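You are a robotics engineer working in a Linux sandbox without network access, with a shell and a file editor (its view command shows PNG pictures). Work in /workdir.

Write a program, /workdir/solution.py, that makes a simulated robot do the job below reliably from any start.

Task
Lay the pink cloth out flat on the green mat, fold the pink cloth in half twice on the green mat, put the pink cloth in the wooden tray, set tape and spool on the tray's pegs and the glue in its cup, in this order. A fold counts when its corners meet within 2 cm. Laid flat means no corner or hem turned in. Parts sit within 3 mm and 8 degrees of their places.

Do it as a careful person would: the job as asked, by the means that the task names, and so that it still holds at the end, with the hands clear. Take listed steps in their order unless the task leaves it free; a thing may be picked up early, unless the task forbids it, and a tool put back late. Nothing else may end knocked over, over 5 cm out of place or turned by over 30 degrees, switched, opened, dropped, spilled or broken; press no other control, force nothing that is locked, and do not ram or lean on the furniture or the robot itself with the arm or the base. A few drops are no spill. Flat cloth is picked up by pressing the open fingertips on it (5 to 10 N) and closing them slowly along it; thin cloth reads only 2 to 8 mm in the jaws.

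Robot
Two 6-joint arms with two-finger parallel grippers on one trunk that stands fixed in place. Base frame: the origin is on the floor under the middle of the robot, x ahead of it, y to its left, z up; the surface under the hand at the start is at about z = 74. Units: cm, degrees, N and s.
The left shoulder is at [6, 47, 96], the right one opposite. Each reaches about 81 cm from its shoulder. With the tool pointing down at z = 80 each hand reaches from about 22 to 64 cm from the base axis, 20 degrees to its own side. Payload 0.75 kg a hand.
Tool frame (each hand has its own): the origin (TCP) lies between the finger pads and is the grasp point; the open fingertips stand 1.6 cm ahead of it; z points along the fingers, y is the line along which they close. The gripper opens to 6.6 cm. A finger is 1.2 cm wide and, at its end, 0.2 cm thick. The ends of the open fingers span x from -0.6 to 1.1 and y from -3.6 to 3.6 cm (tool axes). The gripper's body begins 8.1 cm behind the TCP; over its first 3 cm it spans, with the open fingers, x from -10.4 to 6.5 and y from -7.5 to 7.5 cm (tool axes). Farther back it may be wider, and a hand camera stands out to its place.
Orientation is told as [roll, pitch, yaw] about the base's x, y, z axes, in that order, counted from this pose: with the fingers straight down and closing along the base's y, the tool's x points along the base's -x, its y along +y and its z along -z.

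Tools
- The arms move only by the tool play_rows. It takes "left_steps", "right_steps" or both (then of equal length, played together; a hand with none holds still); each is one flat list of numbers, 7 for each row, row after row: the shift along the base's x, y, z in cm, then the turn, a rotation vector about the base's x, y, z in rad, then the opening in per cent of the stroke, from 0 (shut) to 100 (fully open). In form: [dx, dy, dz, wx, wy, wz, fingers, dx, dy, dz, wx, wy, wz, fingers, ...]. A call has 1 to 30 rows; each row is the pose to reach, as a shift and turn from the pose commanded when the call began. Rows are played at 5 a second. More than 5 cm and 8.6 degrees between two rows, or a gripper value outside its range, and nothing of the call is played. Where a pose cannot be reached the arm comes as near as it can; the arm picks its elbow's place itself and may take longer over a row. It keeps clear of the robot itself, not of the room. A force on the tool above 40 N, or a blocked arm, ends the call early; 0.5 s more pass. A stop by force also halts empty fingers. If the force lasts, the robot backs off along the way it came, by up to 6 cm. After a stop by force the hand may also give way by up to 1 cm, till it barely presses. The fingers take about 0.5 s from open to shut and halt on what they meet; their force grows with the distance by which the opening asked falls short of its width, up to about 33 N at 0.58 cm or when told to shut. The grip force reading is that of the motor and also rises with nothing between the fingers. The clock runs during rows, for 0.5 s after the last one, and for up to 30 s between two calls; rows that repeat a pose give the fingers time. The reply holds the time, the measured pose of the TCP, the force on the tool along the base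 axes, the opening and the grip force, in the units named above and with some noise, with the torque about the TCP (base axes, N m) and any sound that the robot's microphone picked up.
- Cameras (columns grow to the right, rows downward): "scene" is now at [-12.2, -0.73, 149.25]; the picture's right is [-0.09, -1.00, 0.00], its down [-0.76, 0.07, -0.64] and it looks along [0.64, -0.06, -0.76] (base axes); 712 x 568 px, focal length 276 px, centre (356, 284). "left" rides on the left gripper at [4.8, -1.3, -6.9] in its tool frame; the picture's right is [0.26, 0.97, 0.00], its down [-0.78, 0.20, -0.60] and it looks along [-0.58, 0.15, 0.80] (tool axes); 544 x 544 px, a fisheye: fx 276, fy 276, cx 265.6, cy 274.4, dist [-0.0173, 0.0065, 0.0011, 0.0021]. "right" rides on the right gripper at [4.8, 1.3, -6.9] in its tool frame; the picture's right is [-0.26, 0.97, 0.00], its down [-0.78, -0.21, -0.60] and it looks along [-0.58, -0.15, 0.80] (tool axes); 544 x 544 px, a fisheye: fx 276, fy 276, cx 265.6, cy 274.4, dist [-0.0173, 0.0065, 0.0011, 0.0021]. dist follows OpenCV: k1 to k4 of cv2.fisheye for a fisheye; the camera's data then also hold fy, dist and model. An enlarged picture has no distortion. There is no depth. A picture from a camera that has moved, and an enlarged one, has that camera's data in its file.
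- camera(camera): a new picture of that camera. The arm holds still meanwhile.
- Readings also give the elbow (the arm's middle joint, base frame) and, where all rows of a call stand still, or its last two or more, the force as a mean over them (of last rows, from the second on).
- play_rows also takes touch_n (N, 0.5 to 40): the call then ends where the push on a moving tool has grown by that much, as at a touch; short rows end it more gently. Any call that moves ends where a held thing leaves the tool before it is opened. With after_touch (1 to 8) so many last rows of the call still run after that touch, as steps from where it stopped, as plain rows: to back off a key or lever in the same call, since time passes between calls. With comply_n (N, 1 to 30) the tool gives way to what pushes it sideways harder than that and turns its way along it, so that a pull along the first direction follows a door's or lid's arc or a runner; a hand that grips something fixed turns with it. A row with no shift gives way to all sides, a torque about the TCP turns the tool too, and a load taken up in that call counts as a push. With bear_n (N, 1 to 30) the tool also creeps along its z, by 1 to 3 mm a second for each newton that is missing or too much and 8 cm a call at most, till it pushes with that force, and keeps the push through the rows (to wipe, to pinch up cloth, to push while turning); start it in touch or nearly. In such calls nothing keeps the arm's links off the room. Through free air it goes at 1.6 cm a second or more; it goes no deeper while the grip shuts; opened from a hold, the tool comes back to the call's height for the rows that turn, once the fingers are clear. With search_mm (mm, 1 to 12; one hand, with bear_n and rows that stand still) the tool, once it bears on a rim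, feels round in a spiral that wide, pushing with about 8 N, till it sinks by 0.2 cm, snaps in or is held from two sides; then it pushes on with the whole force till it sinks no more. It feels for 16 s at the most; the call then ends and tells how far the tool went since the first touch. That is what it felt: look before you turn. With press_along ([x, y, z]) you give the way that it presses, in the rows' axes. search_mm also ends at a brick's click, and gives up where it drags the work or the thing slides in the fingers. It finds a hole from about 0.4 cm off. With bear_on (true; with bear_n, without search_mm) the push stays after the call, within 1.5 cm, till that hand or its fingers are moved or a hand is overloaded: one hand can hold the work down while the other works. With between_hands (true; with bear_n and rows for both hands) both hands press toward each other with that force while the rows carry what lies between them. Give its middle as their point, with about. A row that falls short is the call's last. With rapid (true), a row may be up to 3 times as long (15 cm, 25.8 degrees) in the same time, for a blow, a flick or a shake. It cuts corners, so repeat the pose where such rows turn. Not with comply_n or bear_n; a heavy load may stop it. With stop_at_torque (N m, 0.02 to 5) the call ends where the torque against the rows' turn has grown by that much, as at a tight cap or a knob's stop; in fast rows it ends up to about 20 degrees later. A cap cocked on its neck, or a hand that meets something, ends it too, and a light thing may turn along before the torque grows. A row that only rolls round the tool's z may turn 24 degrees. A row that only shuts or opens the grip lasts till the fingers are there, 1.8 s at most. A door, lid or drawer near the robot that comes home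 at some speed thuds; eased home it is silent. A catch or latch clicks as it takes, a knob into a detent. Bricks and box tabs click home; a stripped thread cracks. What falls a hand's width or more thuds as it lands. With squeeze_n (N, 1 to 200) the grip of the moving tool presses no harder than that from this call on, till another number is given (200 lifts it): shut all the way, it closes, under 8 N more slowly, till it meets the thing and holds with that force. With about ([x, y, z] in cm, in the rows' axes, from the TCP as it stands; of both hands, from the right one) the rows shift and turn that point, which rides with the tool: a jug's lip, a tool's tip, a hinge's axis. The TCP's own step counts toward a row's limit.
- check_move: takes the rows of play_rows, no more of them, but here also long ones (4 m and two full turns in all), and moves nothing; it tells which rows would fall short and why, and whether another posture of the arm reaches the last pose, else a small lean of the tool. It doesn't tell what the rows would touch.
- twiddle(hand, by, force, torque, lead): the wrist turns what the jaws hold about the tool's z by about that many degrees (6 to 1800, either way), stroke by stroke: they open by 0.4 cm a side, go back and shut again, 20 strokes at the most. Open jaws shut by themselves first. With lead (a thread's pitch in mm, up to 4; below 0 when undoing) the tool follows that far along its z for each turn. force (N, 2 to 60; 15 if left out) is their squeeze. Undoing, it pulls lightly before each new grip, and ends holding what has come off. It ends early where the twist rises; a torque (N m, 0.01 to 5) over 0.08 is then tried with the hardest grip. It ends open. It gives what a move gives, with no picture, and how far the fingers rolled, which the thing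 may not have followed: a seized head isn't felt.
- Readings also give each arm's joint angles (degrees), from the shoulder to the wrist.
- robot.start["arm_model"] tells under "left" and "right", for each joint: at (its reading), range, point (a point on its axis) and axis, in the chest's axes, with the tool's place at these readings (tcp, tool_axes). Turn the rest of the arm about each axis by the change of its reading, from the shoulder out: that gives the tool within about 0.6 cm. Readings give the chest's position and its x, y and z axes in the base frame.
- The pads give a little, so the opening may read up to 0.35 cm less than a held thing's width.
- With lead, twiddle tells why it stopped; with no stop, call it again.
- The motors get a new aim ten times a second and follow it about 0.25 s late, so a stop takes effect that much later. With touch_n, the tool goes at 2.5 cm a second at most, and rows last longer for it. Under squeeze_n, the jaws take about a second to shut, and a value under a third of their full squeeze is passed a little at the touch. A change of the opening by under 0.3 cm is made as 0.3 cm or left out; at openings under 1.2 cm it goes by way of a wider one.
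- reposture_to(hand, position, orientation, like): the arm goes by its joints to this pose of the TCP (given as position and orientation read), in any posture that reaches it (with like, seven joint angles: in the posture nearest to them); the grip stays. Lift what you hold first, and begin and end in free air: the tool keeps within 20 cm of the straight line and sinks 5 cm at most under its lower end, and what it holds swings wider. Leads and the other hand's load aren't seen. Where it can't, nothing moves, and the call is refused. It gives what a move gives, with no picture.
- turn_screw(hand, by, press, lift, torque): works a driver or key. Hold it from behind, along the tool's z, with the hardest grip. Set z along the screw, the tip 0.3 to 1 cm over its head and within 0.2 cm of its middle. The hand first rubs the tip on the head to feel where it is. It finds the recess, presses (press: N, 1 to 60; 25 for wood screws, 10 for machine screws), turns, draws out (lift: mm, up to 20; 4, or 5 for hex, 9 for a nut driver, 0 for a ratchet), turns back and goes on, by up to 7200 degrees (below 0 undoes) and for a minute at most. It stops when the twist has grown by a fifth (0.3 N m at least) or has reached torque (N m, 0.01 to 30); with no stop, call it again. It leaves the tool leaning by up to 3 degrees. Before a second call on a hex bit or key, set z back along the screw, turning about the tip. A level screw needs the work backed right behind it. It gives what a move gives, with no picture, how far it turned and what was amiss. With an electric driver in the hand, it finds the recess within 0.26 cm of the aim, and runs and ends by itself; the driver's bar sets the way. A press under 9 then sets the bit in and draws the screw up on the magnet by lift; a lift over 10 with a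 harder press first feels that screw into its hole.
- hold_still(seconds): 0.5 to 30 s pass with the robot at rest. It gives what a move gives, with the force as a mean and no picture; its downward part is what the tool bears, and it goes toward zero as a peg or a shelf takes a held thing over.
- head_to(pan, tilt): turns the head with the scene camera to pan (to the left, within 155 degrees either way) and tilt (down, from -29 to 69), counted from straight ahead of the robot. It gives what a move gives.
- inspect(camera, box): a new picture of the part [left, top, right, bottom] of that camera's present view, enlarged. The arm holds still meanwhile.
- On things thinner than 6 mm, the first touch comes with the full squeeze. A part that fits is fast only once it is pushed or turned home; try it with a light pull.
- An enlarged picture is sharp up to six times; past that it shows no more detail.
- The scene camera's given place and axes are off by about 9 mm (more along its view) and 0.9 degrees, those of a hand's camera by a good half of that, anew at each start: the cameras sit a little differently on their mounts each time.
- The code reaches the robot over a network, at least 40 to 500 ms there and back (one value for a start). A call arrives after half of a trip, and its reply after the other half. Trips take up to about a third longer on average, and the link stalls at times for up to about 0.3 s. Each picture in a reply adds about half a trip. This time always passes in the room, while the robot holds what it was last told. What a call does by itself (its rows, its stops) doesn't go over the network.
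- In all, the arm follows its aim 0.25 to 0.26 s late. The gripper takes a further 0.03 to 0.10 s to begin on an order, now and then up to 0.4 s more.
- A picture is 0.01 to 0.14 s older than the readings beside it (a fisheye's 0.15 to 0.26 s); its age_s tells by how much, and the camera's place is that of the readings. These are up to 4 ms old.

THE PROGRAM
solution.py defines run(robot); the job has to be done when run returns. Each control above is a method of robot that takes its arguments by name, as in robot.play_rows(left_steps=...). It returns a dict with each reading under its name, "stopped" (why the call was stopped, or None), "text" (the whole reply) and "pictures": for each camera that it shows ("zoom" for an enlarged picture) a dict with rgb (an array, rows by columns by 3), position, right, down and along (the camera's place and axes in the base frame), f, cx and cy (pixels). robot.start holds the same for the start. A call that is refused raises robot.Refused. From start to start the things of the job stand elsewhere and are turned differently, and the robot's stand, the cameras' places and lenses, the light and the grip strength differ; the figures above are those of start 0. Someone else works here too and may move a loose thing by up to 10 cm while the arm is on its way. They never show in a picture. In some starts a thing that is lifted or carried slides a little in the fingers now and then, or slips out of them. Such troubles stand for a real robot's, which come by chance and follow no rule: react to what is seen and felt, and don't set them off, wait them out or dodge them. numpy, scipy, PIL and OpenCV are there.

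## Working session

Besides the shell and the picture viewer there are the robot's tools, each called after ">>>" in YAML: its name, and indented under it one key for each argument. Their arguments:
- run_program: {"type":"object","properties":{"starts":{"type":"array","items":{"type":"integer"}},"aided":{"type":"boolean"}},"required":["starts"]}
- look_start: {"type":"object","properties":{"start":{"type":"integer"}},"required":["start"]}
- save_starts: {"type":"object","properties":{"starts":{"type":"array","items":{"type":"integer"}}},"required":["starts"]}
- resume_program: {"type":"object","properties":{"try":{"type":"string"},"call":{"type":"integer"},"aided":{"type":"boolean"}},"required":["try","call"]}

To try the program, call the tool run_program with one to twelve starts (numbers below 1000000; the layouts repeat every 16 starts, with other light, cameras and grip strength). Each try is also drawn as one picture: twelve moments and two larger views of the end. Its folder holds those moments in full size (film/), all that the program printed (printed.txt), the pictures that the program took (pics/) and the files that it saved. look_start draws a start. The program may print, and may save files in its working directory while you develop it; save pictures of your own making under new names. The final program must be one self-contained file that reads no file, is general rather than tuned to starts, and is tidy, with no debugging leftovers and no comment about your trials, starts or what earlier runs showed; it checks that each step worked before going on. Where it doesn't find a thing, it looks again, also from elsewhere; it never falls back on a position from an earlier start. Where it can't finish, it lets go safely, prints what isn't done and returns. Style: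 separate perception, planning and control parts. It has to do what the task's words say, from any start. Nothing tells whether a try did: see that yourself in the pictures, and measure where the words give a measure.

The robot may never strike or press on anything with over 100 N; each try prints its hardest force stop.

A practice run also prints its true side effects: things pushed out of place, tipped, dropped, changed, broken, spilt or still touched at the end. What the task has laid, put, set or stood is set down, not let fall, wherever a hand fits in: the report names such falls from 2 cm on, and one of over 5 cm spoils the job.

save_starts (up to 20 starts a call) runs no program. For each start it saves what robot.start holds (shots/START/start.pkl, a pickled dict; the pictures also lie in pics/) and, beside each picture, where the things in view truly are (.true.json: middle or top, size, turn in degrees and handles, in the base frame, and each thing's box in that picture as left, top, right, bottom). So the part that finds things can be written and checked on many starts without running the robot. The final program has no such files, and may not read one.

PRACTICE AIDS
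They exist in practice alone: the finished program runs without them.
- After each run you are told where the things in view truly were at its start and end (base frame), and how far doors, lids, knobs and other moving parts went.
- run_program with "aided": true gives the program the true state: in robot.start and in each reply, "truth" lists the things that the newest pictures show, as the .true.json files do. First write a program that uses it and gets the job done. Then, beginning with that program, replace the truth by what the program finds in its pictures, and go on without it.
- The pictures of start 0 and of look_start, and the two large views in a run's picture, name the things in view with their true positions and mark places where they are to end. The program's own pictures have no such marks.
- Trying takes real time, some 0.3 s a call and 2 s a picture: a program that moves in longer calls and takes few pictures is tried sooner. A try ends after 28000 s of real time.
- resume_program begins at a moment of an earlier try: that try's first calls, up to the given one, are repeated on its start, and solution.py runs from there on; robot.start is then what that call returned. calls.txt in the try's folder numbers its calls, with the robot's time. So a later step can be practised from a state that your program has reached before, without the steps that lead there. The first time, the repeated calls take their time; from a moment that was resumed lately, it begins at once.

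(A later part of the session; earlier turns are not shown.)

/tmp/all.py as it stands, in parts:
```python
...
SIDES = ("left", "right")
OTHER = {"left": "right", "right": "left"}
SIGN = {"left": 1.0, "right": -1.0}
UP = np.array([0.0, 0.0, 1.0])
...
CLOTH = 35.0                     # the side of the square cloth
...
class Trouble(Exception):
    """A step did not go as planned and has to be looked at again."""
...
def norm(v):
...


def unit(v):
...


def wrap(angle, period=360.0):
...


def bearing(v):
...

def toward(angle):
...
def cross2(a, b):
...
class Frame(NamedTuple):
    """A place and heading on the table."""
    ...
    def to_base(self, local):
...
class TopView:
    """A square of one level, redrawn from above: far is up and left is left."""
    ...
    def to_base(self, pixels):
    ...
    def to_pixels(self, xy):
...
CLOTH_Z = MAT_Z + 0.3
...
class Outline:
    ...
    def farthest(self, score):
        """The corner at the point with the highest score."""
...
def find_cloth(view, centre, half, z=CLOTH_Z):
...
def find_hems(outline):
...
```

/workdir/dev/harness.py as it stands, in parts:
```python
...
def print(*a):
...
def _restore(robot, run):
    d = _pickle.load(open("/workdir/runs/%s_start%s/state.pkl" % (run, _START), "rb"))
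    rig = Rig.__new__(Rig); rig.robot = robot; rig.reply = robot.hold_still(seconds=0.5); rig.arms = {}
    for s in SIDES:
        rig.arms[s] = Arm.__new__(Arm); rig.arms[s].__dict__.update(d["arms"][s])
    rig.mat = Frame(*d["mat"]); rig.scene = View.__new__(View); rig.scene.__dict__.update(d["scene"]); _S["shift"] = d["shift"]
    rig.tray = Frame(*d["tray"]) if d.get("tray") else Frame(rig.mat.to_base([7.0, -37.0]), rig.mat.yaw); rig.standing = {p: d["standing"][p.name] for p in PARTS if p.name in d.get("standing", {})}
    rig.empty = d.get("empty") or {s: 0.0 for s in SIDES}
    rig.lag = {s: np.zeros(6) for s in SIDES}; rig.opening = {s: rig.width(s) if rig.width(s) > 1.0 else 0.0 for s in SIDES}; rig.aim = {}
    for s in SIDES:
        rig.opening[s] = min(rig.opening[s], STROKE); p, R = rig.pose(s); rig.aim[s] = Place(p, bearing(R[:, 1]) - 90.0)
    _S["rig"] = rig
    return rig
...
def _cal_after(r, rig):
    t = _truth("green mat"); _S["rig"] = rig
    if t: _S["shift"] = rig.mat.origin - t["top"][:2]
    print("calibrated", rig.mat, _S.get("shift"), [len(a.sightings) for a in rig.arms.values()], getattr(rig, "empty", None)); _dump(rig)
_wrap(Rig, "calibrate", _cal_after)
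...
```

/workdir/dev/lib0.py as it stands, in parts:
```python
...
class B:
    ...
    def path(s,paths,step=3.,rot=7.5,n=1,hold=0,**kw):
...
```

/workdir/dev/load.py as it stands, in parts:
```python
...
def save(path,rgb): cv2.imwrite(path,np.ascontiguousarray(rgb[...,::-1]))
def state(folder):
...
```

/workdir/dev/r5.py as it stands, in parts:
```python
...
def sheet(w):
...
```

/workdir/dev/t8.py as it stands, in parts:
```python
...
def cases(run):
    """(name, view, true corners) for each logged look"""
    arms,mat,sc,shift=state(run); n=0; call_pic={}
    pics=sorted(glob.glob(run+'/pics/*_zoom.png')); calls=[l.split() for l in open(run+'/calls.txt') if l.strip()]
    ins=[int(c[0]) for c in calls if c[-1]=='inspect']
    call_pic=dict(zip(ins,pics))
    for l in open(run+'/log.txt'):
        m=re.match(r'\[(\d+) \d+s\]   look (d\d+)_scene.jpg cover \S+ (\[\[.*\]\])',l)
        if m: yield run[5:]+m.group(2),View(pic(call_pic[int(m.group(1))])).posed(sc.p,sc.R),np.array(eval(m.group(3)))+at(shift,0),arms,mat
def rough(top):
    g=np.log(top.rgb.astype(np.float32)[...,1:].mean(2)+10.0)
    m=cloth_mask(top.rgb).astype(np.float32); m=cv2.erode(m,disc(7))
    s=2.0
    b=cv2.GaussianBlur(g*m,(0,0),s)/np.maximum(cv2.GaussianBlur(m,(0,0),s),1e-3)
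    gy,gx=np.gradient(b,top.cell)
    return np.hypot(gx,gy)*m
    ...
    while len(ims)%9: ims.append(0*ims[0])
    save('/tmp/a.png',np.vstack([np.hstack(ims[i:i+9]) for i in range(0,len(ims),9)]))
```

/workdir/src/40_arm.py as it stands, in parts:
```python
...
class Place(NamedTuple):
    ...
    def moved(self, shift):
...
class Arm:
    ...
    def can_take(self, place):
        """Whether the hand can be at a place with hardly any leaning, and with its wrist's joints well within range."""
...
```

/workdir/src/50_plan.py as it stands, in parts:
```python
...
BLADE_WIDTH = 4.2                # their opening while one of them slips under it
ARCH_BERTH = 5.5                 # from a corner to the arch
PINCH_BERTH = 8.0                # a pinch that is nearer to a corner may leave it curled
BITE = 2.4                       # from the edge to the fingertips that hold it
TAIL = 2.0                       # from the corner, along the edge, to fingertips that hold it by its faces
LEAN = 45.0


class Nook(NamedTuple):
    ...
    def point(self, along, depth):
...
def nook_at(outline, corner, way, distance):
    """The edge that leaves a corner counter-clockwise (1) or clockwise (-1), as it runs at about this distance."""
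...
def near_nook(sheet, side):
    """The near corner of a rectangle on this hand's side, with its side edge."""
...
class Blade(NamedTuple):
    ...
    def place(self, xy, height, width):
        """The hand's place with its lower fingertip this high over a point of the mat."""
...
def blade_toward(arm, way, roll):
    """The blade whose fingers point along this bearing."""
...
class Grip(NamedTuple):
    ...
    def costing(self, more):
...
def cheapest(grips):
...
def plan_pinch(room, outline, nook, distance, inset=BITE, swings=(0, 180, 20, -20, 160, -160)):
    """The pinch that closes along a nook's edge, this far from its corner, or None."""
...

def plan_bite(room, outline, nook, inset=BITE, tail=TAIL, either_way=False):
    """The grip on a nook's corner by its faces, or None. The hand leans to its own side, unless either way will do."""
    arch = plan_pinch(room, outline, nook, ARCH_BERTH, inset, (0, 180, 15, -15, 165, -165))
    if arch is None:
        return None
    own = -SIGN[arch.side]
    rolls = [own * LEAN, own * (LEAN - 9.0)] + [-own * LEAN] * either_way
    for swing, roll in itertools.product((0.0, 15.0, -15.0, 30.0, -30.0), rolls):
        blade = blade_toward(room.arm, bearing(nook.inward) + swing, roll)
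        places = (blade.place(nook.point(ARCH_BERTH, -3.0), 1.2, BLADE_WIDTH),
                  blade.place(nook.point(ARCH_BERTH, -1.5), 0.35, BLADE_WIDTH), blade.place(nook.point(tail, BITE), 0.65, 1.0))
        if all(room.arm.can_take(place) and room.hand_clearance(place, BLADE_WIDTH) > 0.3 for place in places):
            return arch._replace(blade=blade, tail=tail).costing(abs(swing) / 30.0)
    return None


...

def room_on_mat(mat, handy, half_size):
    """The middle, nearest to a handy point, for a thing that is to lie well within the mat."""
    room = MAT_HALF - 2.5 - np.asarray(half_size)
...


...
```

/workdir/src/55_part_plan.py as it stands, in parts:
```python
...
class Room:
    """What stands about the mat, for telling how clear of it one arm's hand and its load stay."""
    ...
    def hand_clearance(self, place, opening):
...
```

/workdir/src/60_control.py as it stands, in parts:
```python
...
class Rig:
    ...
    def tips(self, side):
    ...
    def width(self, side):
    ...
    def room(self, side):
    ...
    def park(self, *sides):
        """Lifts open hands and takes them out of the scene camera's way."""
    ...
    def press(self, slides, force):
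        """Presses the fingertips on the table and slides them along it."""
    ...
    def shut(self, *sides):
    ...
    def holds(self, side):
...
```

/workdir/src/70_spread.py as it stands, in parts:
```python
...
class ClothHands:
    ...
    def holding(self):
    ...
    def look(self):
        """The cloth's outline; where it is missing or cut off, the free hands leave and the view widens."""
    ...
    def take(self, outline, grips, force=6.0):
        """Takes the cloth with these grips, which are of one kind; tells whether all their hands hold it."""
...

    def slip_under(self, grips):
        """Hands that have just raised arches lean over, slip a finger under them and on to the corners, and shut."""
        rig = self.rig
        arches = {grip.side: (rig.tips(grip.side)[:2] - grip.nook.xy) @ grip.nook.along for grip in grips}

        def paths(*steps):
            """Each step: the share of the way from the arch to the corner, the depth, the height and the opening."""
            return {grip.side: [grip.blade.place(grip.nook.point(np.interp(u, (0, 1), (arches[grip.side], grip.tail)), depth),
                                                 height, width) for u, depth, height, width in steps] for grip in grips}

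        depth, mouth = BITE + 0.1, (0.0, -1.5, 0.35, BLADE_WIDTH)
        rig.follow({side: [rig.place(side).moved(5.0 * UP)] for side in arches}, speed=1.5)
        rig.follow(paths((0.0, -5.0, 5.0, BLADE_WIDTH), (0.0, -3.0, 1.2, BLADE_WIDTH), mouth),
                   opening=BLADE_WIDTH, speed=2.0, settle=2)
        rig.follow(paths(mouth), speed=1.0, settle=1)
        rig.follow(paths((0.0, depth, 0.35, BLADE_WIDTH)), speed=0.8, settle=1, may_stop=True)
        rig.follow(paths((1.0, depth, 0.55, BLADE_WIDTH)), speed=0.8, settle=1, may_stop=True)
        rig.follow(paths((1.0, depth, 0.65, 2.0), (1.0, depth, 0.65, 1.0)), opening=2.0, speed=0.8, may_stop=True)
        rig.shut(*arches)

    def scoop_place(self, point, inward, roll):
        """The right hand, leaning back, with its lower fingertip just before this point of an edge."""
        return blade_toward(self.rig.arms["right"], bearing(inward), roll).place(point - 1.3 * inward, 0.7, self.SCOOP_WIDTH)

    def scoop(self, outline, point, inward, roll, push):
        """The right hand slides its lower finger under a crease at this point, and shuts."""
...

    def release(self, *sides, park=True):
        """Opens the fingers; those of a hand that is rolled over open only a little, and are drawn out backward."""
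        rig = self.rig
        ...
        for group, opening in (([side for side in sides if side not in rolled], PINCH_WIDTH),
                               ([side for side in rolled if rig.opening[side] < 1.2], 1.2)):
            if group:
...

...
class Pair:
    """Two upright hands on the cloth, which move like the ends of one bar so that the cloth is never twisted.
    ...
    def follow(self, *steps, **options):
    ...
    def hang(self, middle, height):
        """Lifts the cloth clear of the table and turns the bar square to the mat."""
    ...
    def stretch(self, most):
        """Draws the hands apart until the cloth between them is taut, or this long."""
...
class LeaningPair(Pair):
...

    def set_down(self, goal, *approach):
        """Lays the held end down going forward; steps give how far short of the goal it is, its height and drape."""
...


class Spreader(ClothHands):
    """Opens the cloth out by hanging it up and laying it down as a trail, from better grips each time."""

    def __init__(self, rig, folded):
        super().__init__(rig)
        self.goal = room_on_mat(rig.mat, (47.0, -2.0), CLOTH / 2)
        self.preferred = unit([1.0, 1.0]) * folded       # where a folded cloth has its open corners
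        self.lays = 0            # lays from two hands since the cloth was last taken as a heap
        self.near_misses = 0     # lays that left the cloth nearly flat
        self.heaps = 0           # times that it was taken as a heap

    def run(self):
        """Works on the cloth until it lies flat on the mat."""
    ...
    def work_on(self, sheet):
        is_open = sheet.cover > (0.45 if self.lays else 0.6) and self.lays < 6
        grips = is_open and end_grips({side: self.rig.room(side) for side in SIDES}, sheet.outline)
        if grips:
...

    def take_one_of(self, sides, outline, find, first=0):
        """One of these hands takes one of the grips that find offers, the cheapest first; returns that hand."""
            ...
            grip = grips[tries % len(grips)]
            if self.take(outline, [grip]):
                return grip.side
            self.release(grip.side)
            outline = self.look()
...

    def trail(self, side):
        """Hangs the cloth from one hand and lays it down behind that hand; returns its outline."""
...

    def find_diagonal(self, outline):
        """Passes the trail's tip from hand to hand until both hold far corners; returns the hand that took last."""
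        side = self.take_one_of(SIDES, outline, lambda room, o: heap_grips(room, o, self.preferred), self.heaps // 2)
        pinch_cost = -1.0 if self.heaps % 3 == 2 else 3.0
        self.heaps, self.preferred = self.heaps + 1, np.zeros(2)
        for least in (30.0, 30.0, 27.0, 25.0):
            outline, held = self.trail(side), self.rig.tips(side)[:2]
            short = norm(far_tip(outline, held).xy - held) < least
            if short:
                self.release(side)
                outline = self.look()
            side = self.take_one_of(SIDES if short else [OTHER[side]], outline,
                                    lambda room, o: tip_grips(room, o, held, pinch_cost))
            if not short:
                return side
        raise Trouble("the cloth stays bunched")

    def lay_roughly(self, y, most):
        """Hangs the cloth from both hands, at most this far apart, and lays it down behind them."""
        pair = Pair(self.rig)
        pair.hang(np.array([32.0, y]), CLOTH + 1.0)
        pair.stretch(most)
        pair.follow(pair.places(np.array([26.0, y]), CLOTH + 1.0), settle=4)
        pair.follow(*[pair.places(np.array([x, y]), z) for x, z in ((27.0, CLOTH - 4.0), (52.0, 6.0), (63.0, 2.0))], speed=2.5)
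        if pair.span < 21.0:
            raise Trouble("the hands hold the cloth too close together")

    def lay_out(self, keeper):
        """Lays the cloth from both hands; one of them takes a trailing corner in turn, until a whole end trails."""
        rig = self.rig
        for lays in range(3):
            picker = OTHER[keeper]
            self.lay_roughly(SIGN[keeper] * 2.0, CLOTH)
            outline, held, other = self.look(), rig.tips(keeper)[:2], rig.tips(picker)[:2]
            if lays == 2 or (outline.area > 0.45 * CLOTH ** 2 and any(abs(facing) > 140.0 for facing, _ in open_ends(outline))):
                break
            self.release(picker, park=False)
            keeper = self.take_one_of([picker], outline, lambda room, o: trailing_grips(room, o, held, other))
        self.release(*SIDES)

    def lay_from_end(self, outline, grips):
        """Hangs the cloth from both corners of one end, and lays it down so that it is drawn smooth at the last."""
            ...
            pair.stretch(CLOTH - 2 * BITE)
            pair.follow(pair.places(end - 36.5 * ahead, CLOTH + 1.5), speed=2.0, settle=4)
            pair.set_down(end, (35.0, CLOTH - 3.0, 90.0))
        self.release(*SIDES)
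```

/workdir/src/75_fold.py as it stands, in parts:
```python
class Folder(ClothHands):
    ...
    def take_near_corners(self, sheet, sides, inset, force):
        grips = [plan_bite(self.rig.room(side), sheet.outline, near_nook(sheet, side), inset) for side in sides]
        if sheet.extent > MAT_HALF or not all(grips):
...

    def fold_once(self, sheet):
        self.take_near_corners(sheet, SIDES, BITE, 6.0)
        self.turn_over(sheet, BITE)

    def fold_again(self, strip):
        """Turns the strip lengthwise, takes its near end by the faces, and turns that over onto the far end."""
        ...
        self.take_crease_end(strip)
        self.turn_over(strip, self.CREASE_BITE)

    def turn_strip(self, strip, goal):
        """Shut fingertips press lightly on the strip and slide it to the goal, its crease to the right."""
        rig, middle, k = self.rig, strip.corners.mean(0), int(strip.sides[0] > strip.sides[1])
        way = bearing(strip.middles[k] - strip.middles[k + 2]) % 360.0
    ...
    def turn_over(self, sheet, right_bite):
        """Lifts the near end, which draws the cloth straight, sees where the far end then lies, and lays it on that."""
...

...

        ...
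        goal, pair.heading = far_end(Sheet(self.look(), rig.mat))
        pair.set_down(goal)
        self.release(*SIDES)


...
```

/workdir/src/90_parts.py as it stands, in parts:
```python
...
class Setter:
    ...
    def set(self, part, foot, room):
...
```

View /tmp/m.png

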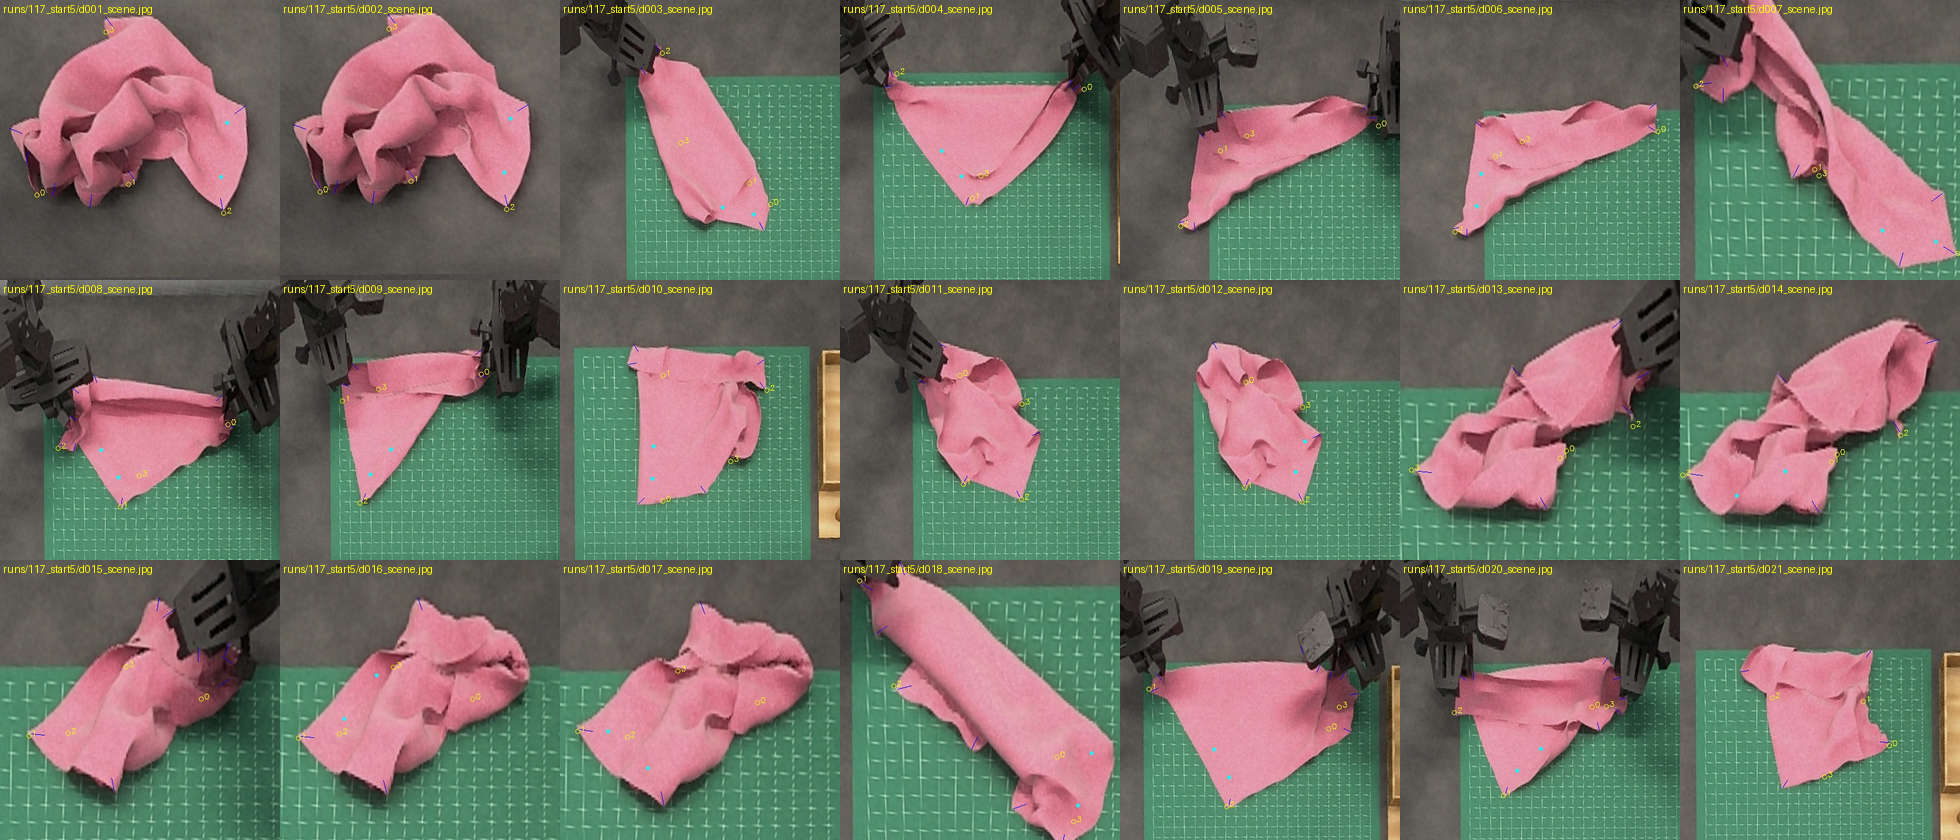

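```bash
cd /workdir; python3 - <<'EOF'
p='/workdir/src/50_plan.py'; s=open(p).read()
a=s.index('def plan_bite('); b=s.index('def room_on_mat')
s=s[:a]+'''def plan_bite(room, outline, nook, berth=ARCH_BERTH, tail=TAIL, inset=BITE, either_way=False):
    """The grip on a nook's edge by its faces, or None. The hand leans to its own side, unless either way will do."""
    arch = plan_pinch(room, outline, nook, berth, inset, (0, 180, 15, -15, 165, -165))
    if arch is None or outline.depth(nook.point(berth, -3.0)) > -1.5:
        return None
    own = -SIGN[arch.side]
    rolls = [own * LEAN, own * (LEAN - 9.0)] + [-own * LEAN, -own * (LEAN - 9.0), own * (LEAN - 15.0)] * either_way
    for swing, roll in itertools.product((0.0, 15.0, -15.0, 30.0, -30.0), rolls):
        blade = blade_toward(room.arm, bearing(nook.inward) + swing, roll)
        places = (blade.place(nook.point(berth, -3.0), 1.2, BLADE_WIDTH), blade.place(nook.point(berth, -1.5), 0.1, BLADE_WIDTH),
                  blade.place(nook.point(tail, BITE), 0.65, 1.0))
        if all(room.arm.can_take(place) and room.hand_clearance(place, BLADE_WIDTH) > 0.3 for place in places):
            return arch._replace(blade=blade, tail=tail).costing(abs(swing) / 30.0 + (LEAN - abs(roll)) / 20.0)
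    return None


def corner_grips(room, outline, corner, tail, cost):
    """The best grip by the faces and the best pinch on each edge of a loose corner; a pinch may catch other layers."""
    def bite(way, berth):
        grip = plan_bite(room, outline, nook_at(outline, corner, way, berth), berth, tail, either_way=True)
        return grip and grip.costing(0.2 * (berth - ARCH_BERTH))

    def pinch(way, berth):
        grip = plan_pinch(room, outline, nook_at(outline, corner, way, berth), berth)
        return grip and grip.costing(4.0 + 0.5 * (PINCH_BERTH - berth))

    grips = [cheapest(bite(way, berth) for berth in {max(ARCH_BERTH, tail), ASKEW_TAIL}) for way in (1, -1)]
    grips += [cheapest(pinch(way, berth) for berth in (PINCH_BERTH, PINCH_BERTH - 2.0)) for way in (1, -1)]
    return [grip.costing(cost + max(corner.angle - 95.0, 0.0) / 20.0) for grip in grips if grip]


def heap_grips(room, outline, preferred):
    """Grips on a heap; smooth flaps that stand out cost least, as do those in the preferred direction."""
    def cost(corner):
        offset = corner.xy - outline.middle
        return max(corner.angle - 70.0, 0.0) / 40.0 - 0.1 * norm(offset) - 0.2 * offset @ preferred

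    corners = sorted(outline.corners(150.0), key=cost)[:5] or [outline.farthest(lambda p: -p[:, 0])]
    return [grip for corner in corners for grip in corner_grips(room, outline, corner, LOOSE_TAIL, cost(corner))]


def far_tip(outline, held):
    return outline.farthest(lambda p: np.linalg.norm(p - held, axis=1))


def tip_grips(room, outline, held, tail):
    """Grips on the corners of a trail that lie farthest from where it was held."""
    tip = far_tip(outline, held)
    corners = [tip] + [corner for corner in outline.corners() if norm(corner.xy - tip.xy) > 3.0]
    shortfalls = [norm(tip.xy - held) - norm(corner.xy - held) for corner in corners]
    return [grip for corner, short in zip(corners, shortfalls) if short < 4.0
            for grip in corner_grips(room, outline, corner, tail, 0.6 * short)]


def trailing_grips(room, outline, held, other):
    """Grips on the corners of a cloth laid down from two points; best is a neighbour of the corner still held."""
    along = unit(other - held)
    deepest = np.abs(cross2(along, outline.points - held)).max()
    grips = []
    for corner in outline.corners(155.0):
        offset = corner.xy - held
        depth, beyond = abs(cross2(along, offset)), max(norm(offset) - CLOTH, 0.0)
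        if norm(offset) > 17.0 and depth > 0.6 * deepest:
            cost = 0.2 * (offset @ along) + 0.6 * (deepest - depth) + 1.2 * beyond
            grips += corner_grips(room, outline, corner, ASKEW_TAIL if beyond > 2.0 else LOOSE_TAIL, cost)
    return grips


def open_ends(outline):
    """The hems that are likely to be whole ends, each with the bearing that it faces.

    The far end is where the hands let go last; unless the cloth is nearly open, its edge is a crease.
    """
    ends = [(wrap(bearing(hem.second.xy - hem.first.xy) - 90.0), hem) for hem in find_hems(outline) if hem.doubt < 11.0]
    return [(facing, hem) for facing, hem in ends if abs(facing) > 60.0 or outline.area > 0.85 * CLOTH ** 2]


def end_grips(rooms, outline):
    """The best pair of grips on the side hems at one end of the cloth, or None; the near end is preferred."""
    options = []
    for facing, hem in open_ends(outline):
        corners = [(hem.first, -1), (hem.second, 1)][::1 if abs(facing) > 60.0 else -1]
        awkward = np.interp(abs(facing), (20.0, 90.0, 160.0), (2.5, 5.0, 0.0))
        bites = [plan_bite(rooms[side], outline, nook_at(outline, *corner, ARCH_BERTH)) for side, corner in zip(SIDES, corners)]
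        pinches = [plan_pinch(rooms[side], outline, nook_at(outline, *corner, PINCH_BERTH), PINCH_BERTH)
                   for side, corner in zip(SIDES, corners)]
        options += [(hem.doubt + awkward + extra + sum(grip.cost for grip in grips), grips)
                    for extra, grips in ((0.0, bites), (6.0, pinches))
                    if all(grips) and norm(grips[0].stand.p - grips[1].stand.p) > 20.5]
    return min(options, key=lambda option: option[0])[1] if options else None


'''+s[b:]
s=s.replace('''LEAN = 45.0
''','''LOOSE_TAIL = 3.0                 # the same at the corner of a flap, which may be curled
ASKEW_TAIL = 7.0                 # the same where a diagonal is to be missed, so that the other corners hang apart
LEAN = 45.0
''')
open(p,'w').write(s)

p='/workdir/src/70_spread.py'; s=open(p).read()
a=s.index('    def slip_under(self'); b=s.index('    def scoop_place')
s=s[:a]+'''    def slip_under(self, grips):
        """Hands that have just raised arches lean over, feel along the table under them, go on to the corners, and shut."""
        rig = self.rig
        arches = {grip.side: (rig.tips(grip.side)[:2] - grip.nook.xy) @ grip.nook.along for grip in grips}
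        floors = dict.fromkeys(arches, 0.0)

        def paths(*steps):
            """Each step: the share of the way from the arch to the corner, the depth, the height and the opening."""
            return {grip.side: [grip.blade.place(grip.nook.point(np.interp(u, (0, 1), (arches[grip.side], grip.tail)), depth),
                                                 floors[grip.side] + height, width) for u, depth, height, width in steps]
                    for grip in grips}

        depth, mouth = BITE + 0.1, (0.0, -1.5, 0.7, BLADE_WIDTH)
        rig.follow({side: [rig.place(side).moved(5.0 * UP)] for side in arches}, speed=1.5)
        rig.follow(paths((0.0, -5.0, 5.0, BLADE_WIDTH), (0.0, -3.0, 1.5, BLADE_WIDTH), mouth),
                   opening=BLADE_WIDTH, speed=2.0, settle=2)
        rig.follow(paths(mouth), speed=1.0, settle=1)
        inside = paths((0.0, depth, 0.0, BLADE_WIDTH))
        rig.press({side: (place.p - rig.tips(side))[:2] for side, (place,) in inside.items()}, 2.0)
        floors.update({side: np.clip(rig.tips(side)[2] - place.p[2], -0.3, 0.6) for side, (place,) in inside.items()})
        rig.follow(paths((0.1, depth, 0.5, BLADE_WIDTH), (1.0, depth, 0.5, BLADE_WIDTH)), speed=0.8, settle=1, may_stop=True)
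        rig.follow(paths((1.0, depth, 0.6, 2.0), (1.0, depth, 0.6, 1.0)), opening=2.0, speed=0.8, may_stop=True)
        rig.shut(*arches)

'''+s[b:]
s=s.replace('''    def release(self, *sides, park=True):
        """Opens the fingers; those of a hand that is rolled over open only a little, and are drawn out backward."""''','''    def release(self, *sides, park=True, gap=1.2):
        """Opens the fingers; those of a hand that is rolled over open only by a gap, and are drawn out backward."""''')
s=s.replace("if rig.opening[side] < 1.2], 1.2)):","if rig.opening[side] < gap], gap)):")
a=s.index('    def set_down(self'); b=s.index('class Spreader')
s=s[:a]+'''    def set_down(self, goal, approach):
        """Lays the held end down going forward; the approach gives how far short of the goal it is, its height and drape."""
        steps = approach + ((2.5, 5.5, 148.0), (0.5, 3.0, 160.0))
        self.follow(*[self.places(goal - short * toward(self.heading), height, drape) for short, height, drape in steps],
                    speed=1.7, settle=1)
        self.follow(self.places(goal, 1.8, 160.0), speed=1.0, settle=1)


'''+s[b:]
s=s.replace('''    """Opens the cloth out by hanging it up and laying it down as a trail, from better grips each time."""
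''','''    """Opens the cloth out by hanging it up and laying it down as a trail, from better grips each time."""
    # The way down on which the free hem is only just dragged, so that it cannot tuck itself under.
    DESCENT = ((34.5, 32.5, 90.0), (31.0, 31.0, 90.0), (27.0, 29.0, 90.0), (21.0, 25.0, 93.0), (15.0, 20.0, 98.0),
               (9.5, 13.5, 110.0), (5.5, 8.8, 130.0))
    ONE_LAYER = 0.215            # the most that a single layer reads between the fingers
''')
s=s.replace('''        self.heaps = 0           # times that it was taken as a heap
''','''        self.heaps = 0           # times that it was taken as a heap
        self.clean = []          # the hands that hold a corner and nothing else, the latest last
''')
s=s.replace('''        is_open = sheet.cover > (0.45 if self.lays else 0.6) and self.lays < 6
''','''        is_open = sheet.cover > (0.45 if self.lays else 0.6) and self.lays < (10 if sheet.cover > 0.85 else 5)
''')
s=s.replace('''            self.lays = 0
            self.lay_out(self.find_diagonal(sheet.outline))
            self.lays = 1
''','''            self.lays, self.clean = 0, []
            self.find_diagonal(sheet.outline)
            self.find_end()
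            self.lays = 1
''')
s=s.replace('''            if self.take(outline, [grip]):
                return grip.side
''','''            self.clean = [side for side in self.clean if side != grip.side and self.rig.holds(side)]
            if self.take(outline, [grip]):
                thin = self.rig.width(grip.side) < self.rig.empty[grip.side] + self.ONE_LAYER
                self.clean += [grip.side] * bool(grip.blade and grip.tail < ASKEW_TAIL and thin)
                return grip.side
''')
a=s.index('    def find_diagonal(self'); b=s.index('    def lay_from_end(self')
s=s[:a]+'''    def find_diagonal(self, outline):
        """Passes the trail's tip from hand to hand until they hold it far apart, one of them by a corner alone."""
        side = self.take_one_of(SIDES, outline, lambda room, o: heap_grips(room, o, self.preferred), self.heaps // 2)
        self.heaps, self.preferred = self.heaps + 1, np.zeros(2)
        for trails, least in enumerate((30.0, 30.0, 27.0, 25.0, 25.0)):
            outline, held = self.trail(side), self.rig.tips(side)[:2]
            length = norm(far_tip(outline, held).xy - held)
            if length < least:
                self.release(side)
                outline = self.look()
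            tail = ASKEW_TAIL if self.clean and length > CLOTH + 4.0 else LOOSE_TAIL
            side = self.take_one_of([hand for hand in SIDES if hand not in self.holding()], outline,
                                    lambda room, o: tip_grips(room, o, held, tail))
            if len(self.holding()) == 2:
                if self.clean or trails >= 2:
                    self.clean = self.clean or [side]
                    return
                self.release(OTHER[side])
        raise Trouble("the cloth stays bunched")

    def lay_roughly(self, y, most):
        """Hangs the cloth from both hands, at most this far apart, and lays it down behind them."""
        pair = Pair(self.rig)
        pair.hang(np.array([32.0, y]), CLOTH + 1.0)
        pair.stretch(most)
        pair.follow(pair.places(np.array([25.0, y]), CLOTH), settle=4)
        pair.follow(*[pair.places(np.array([x, y]), z) for x, z in ((33.0, 30.0), (44.0, 22.0), (57.0, 8.0), (64.0, 2.0))],
                    speed=2.5)
        if pair.span < 19.0:
            raise Trouble("the hands hold the cloth too close together")

    def find_end(self):
        """Lays the cloth from both hands; one keeps its corner and the other takes a trailing one, until a whole end trails."""
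        rig, keeper = self.rig, self.clean[-1]
        for lays in range(4):
            picker = OTHER[keeper]
            self.lay_roughly(0.0, CLOTH + 3.0)
            outline, held, other = self.look(), rig.tips(keeper)[:2], rig.tips(picker)[:2]
            if lays == 3 or (outline.area > 0.5 * CLOTH ** 2 and any(abs(facing) > 140.0 for facing, _ in open_ends(outline))):
                break
            self.release(picker, park=False)
            self.take_one_of([picker], outline, lambda room, o: trailing_grips(room, o, held, other))
            keeper = self.clean[-1] if self.clean else picker
        self.release(*SIDES)

'''+s[b:]
s=s.replace('''            pair.follow(pair.places(end - 36.5 * ahead, CLOTH + 1.5), speed=2.0, settle=4)
            pair.set_down(end, (35.0, CLOTH - 3.0, 90.0))
''','''            pair.follow(pair.places(end - 37.5 * ahead, CLOTH + 1.0), speed=2.0, settle=4)
            pair.set_down(end, self.DESCENT)
''')
open(p,'w').write(s)

p='/workdir/src/75_fold.py'; s=open(p).read()
s=s.replace("near_nook(sheet, side), inset) for","near_nook(sheet, side), inset=inset) for")
s=s.replace('''        pair.set_down(goal)
        self.release(*SIDES)
''','''        pair.set_down(goal, ((13.0, 13.0, 100.0), (7.0, 9.5, 125.0)))
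''')
s=s.replace('''        self.turn_over(sheet, BITE)
''','''        self.turn_over(sheet, BITE)
        self.release(*SIDES)
''')
s=s.replace('''        self.turn_over(strip, self.CREASE_BITE)
''','''        self.turn_over(strip, self.CREASE_BITE)
        self.release("right", park=False, gap=2.2)
        self.release("left", park=False, gap=1.4)
        self.rig.park(*SIDES)
''')
open(p,'w').write(s)
EOF
cat > dev/t9.py <<'EOF'
exec(open('/workdir/dev/t8.py').read().split("def rough")[0])
import time
def G(g): return g and (g.side, "B%+d/%d" % (g.blade.roll, g.blade.heading) if g.blade else "P", round(float(g.cost), 1))
ims=[]
runs=sorted(glob.glob('runs/117_*'))+[r for r in sorted(glob.glob('runs/0[5-9]*_start*')) if os.path.exists(r+'/state.pkl') and 'calibrated' in open(r+'/log.txt').read() and int(r.split('start')[1])>5]
seen=set()
for r in runs:
    n=r.split('start')[1]
    if n in seen: continue
    try: name,v,c,arms,mat=next(cases(r))
    except Exception as e: continue
    seen.add(n)
    o=find_cloth(v,np.array([47.,12.]),60.); tray=Frame(mat.to_base([7,-37]),mat.yaw); t=time.time()
    rooms={s:Room(arms[s],tray,{},np.array([32.7,-SIGN[s]*43.2,102])) for s in SIDES}
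    gs=sorted((g for s in SIDES for g in heap_grips(rooms[s],o,np.zeros(2))),key=lambda g:g.cost)
    print(name,[G(g) for g in gs[:4]],'%.1fs'%(time.time()-t))
    top=TopView(v,o.middle,16,CLOTH_Z); im=top.rgb.copy()
    for p in c: cv2.circle(im,top.to_pixels(p).round().astype(int).tolist(),5,(255,255,0),1)
    for g,col in zip(gs[:2][::-1],((255,255,255),(0,255,255))):
        for k in (1,-1): cv2.circle(im,top.to_pixels(g.stand.p[:2]+k*3.1*toward(g.stand.heading+90)).round().astype(int).tolist(),4,col,-1)
        if g.blade: cv2.line(im,*[top.to_pixels(g.nook.point(g.tail,d)).round().astype(int).tolist() for d in (-2,2.4)],col,2)
    cv2.putText(im,name,(3,14),0,.55,(255,255,0)); ims.append(im)
while len(ims)%6: ims.append(0*ims[0])
save('/tmp/a.png',np.vstack([np.hstack(ims[i:i+6]) for i in range(0,len(ims),6)]))
EOF
python3 dev/t9.py
```

```text
117_start0d001 [('left', 'B-30/193', 2.7), ('left', 'B-45/106', 3.0), ('left', 'B-45/-19', 3.9), ('left', 'B-45/112', 4.5)] 0.4s
117_start1d001 [('left', 'B-45/174', 1.0), ('left', 'B-45/29', 2.7), ('left', 'B-45/29', 3.7), ('left', 'B-45/29', 4.4)] 0.4s
117_start2d001 [('left', 'B-45/153', 1.1), ('left', 'B-36/33', 2.6), ('left', 'B-45/-31', 3.7), ('left', 'B-45/134', 4.0)] 0.4s
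117_start3d001 [('left', 'B-30/176', 3.5), ('left', 'B-45/154', 5.0), ('left', 'B-45/-17', 5.0), ('left', 'P', 5.8)] 0.4s
117_start4d001 [('left', 'B-45/165', 0.5), ('left', 'B-30/34', 1.1), ('left', 'B-45/-22', 3.9), ('left', 'B-30/110', 4.6)] 0.4s
117_start5d001 [('left', 'B+45/-15', 0.8), ('left', 'B-45/-35', 2.5), ('left', 'B-45/-31', 2.5), ('left', 'B-45/13', 2.9)] 0.4s
```

View /tmp/a.png

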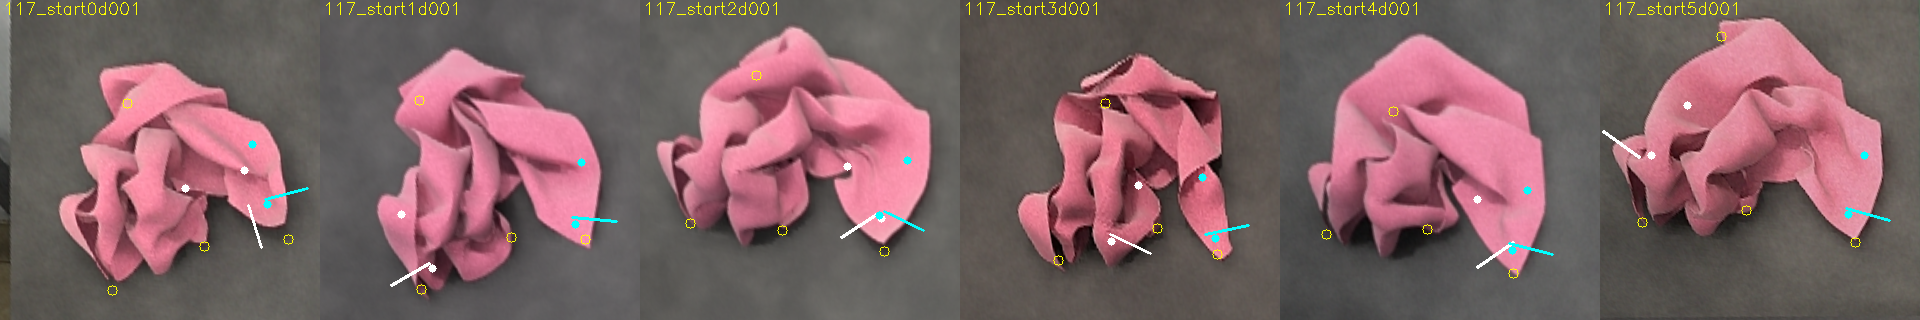

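```bash
cd /workdir; ls; wc -l src/*.py; ls dev; cat dev/build.sh; cat dev/f1.py; cat dev/hooks.py
```

```text
__pycache__
dev
old
pics
runs
shots
solution.py
src
start0
  298 src/10_base.py
  162 src/20_cloth_vision.py
  174 src/30_part_vision.py
  171 src/40_arm.py
  213 src/50_plan.py
   59 src/55_part_plan.py
  298 src/60_control.py
  321 src/70_spread.py
  169 src/75_fold.py
  107 src/90_parts.py
   33 src/95_job.py
 2005 total
a1.py
a2.py
a3.py
a4.py
a5.py
a6.py
b1.py
brief.py
build.sh
cam.py
e1.py
e2.py
e3.py
e4.py
f1.py
grid.py
h1.py
harness.py
hooks.py
last.sh
lib0.py
load.py
m1.py
mock.py
mont.py
p1.py
p2.py
queue
r1.py
r10.py
r11.py
r12.py
r13.py
r2.py
r3.py
r4.py
r5.py
r6.py
r7.py
r8.py
r9.py
t1.py
t2.py
t3.py
t4.py
t5.py
t6.py
t7.py
t8.py
t9.py
#!/bin/bash
cd /workdir; cat src/*.py dev/$1.py dev/harness.py > solution.py; python3 -m py_compile solution.py; python3 -m pyflakes solution.py 2>/dev/null | head
_LIMIT = 380
_ZOOM = True
np.set_printoptions(precision=2, suppress=True, linewidth=250)
def _tc():
    t = _truth("pink cloth"); return t and np.array(t["own_corners"]) + at(_S.get("shift", np.zeros(2)), -74.3)
def _g(g): return (g.side, "B%+d/%d" % (g.blade.roll, g.blade.heading) if g.blade else "P", g.stand.p[:2], round(g.stand.heading), round(g.stand.tilt), round(float(g.cost), 1))
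_wrap(ClothHands, "take", lambda r, w, o, grips, *a, **k: print("  take", [_g(g) for g in grips], "->", r, [w.rig.width(s) for s in SIDES]))
_wrap(Pair, "stretch", lambda r, p, most: print("   stretched %.1f -> %.1f" % (_S["span"], p.span)), lambda p, most: _S.update(span=p.span))
def _stage(w, *a, _n=""):
    if _S["t"] > globals().get("_LIMIT", 1e9) and _n in ("find_diagonal", "lay_from_end"): raise SystemError("time")
    print("STAGE", _n, [w.rig.width(s) for s in SIDES])
for _c, _ns in ((Spreader, "find_diagonal trail lay_out lay_from_end"), (Folder, "fold_once turn_strip take_crease_end turn_over"), (Stower, "take_packet draw_into fetch"), (Setter, "run")):
    for _n in _ns.split(): _wrap(_c, _n, None, lambda w, *a, _n=_n: _stage(w, _n=_n))
_wrap(globals(), "open_ends", lambda r, o, *a: print("   hems", [(round(wrap(bearing(h.second.xy - h.first.xy) - 90.0)), round(float(h.doubt), 1)) for h in find_hems(o)[:4]]))
def _shape(s): return "cover %.3f sides %s diag %s dents %s cham %s ext %.1f mid %s" % (s.cover, s.sides, s.diagonals, s.dents, s.chamfers, s.extent, s.corners.mean(0))
def _flat_after(r, w, s):
    c = _tc(); x = ""
    if c is not None:
        i = [int(np.argmin(np.linalg.norm(c[:, :2] - p, axis=1))) for p in s.corners]; c = c[i]; _S["order"] = i
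        x = "TRUE open %s sides %s z %s err %s" % (_truth("pink cloth")["lies_open"], np.linalg.norm(c - np.roll(c, -1, 0), axis=1).round(1), c[:, 2].round(1), (s.corners - c[:, :2]).round(1).tolist())
    if s.cover > 0.6: print("  flat?", r, "flaw %.2f" % s.flaw_as_open(), _shape(s), x)
_wrap(Spreader, "is_flat", _flat_after)
def _fold_after(r, s, folds):
    c = _tc(); x = ""
    if c is not None:
        c = c[_S.get("order", [0, 1, 2, 3])]; d = np.linalg.norm(c[:, None] - c, axis=2)
        x = "TRUE gap %.1f" % (np.sort(d, 1)[:, 1].max() if folds == 1 else d.max()) + " far-near L %s R %s" % ((c[0] - c[1]).round(1), (c[3] - c[2]).round(1)) + (" L-R %s" % ((c[0] + c[1] - c[2] - c[3]) / 2).round(1) if folds == 2 else "")
    print("  folded?", folds, "flaw %.2f" % r, _shape(s), x)
_wrap(Sheet, "flaw_as_folded", _fold_after)
def _zoom(w, *a):
    if not globals().get("_ZOOM"): return
    o = find_cloth(w.rig.table_view(np.array([47.0, -12.0]), (25.0, 45.0)), np.array([47.0, -12.0]), 36.0)
    if o: _save("zoom", w.rig.table_view(o.middle, np.ptp(o.points, axis=0) / 2 + 2.0, 1.0).rgb)
for _c, _n in ((Folder, "fold_once"), (Folder, "turn_over")): _wrap(_c, _n, lambda r, w, *a: _zoom(w))
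_wrap(Stower, "is_stowed", lambda r, w, *a: print("STOWED", r))
_PN = {'tape': 'narrow green tape roll', 'spool': 'copper wire spool', 'glue': 'small white glue bottle'}
def _show_part(view, part, foot, axis, text):
    t = _truth(_PN[part.name]); im = view.rgb.copy(); lean = Rotation.align_vectors([axis], [UP])[0].as_matrix()
    for u in view.pixels(foot + rings_seen(part, part.rims, (view.p - foot) @ lean, 24)[0] @ lean.T): cv2.circle(im, u.round().astype(int).tolist(), 1, (255, 0, 255), -1)
    if _S.get("tray"):
        for u in view.pixels(np.array([at(_S["tray"].to_base(p), TRAY_Z) for p in [(TRAY_NEAR, y) for y in range(-12, 13)] + [(x, y) for x in range(-21, -12) for y in (-12.5, 12.5)]])): cv2.circle(im, u.round().astype(int).tolist(), 1, (0, 255, 255), -1)
    print("   fit", part.name, _save(part.name, im), text, "axis", np.degrees(axis[:2]), "local", _S.get("tray") and _S["tray"].to_local(foot) - part.seat, "z %.2f" % foot[2], "truth", t and (t["centre"], t["tilt"]))
_wrap(globals(), "fit_part", lambda r, view, part, foot, axes, spread: view.lens is not None and spread is not UPRIGHT and _show_part(view, part, r[0], r[1], "moved %s share %.2f" % (r[0] - foot, r[2])))
_wrap(globals(), "refit_part", lambda r, view, part, e: _show_part(view, part, e if r is None else r, UP, "refit %s" % (None if r is None else r - e)))
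def _tray_after(r, view, tray):
    if r: _S["tray"] = r
    if view.lens is not None: print("   tray", r and (r.origin - tray.origin, round(r.yaw - tray.yaw, 2)))
_wrap(globals(), "fit_tray", _tray_after)
_wrap(Rig, "survey", lambda r, w: print("SURVEY", w.tray, [(p.name, w.tray.to_local(f) - p.seat, _truth(_PN[p.name]) and (_truth(_PN[p.name])["centre"], _truth(_PN[p.name])["tilt"])) for p, f in w.standing.items()]))
_wrap(Room, "grasp", lambda r, room, part, foot: print("  grasp", part.name, r, "clear %.2f" % room.hand_clearance(r, grasp_opening(part))))
_wrap(Setter, "pick", lambda r, w, *a: print("  picked", w.rig.width("right"), r))
_wrap(Setter, "insert", lambda r, w, *a: print("  inserted", r))
_wrap(Rig, "sink", lambda r, rig, side, *a, **k: print("     sink", r, rig.tips(side) - rig.aim[side].p, rig.reply[side + "_wrist_force"], rig.width(side)))
```

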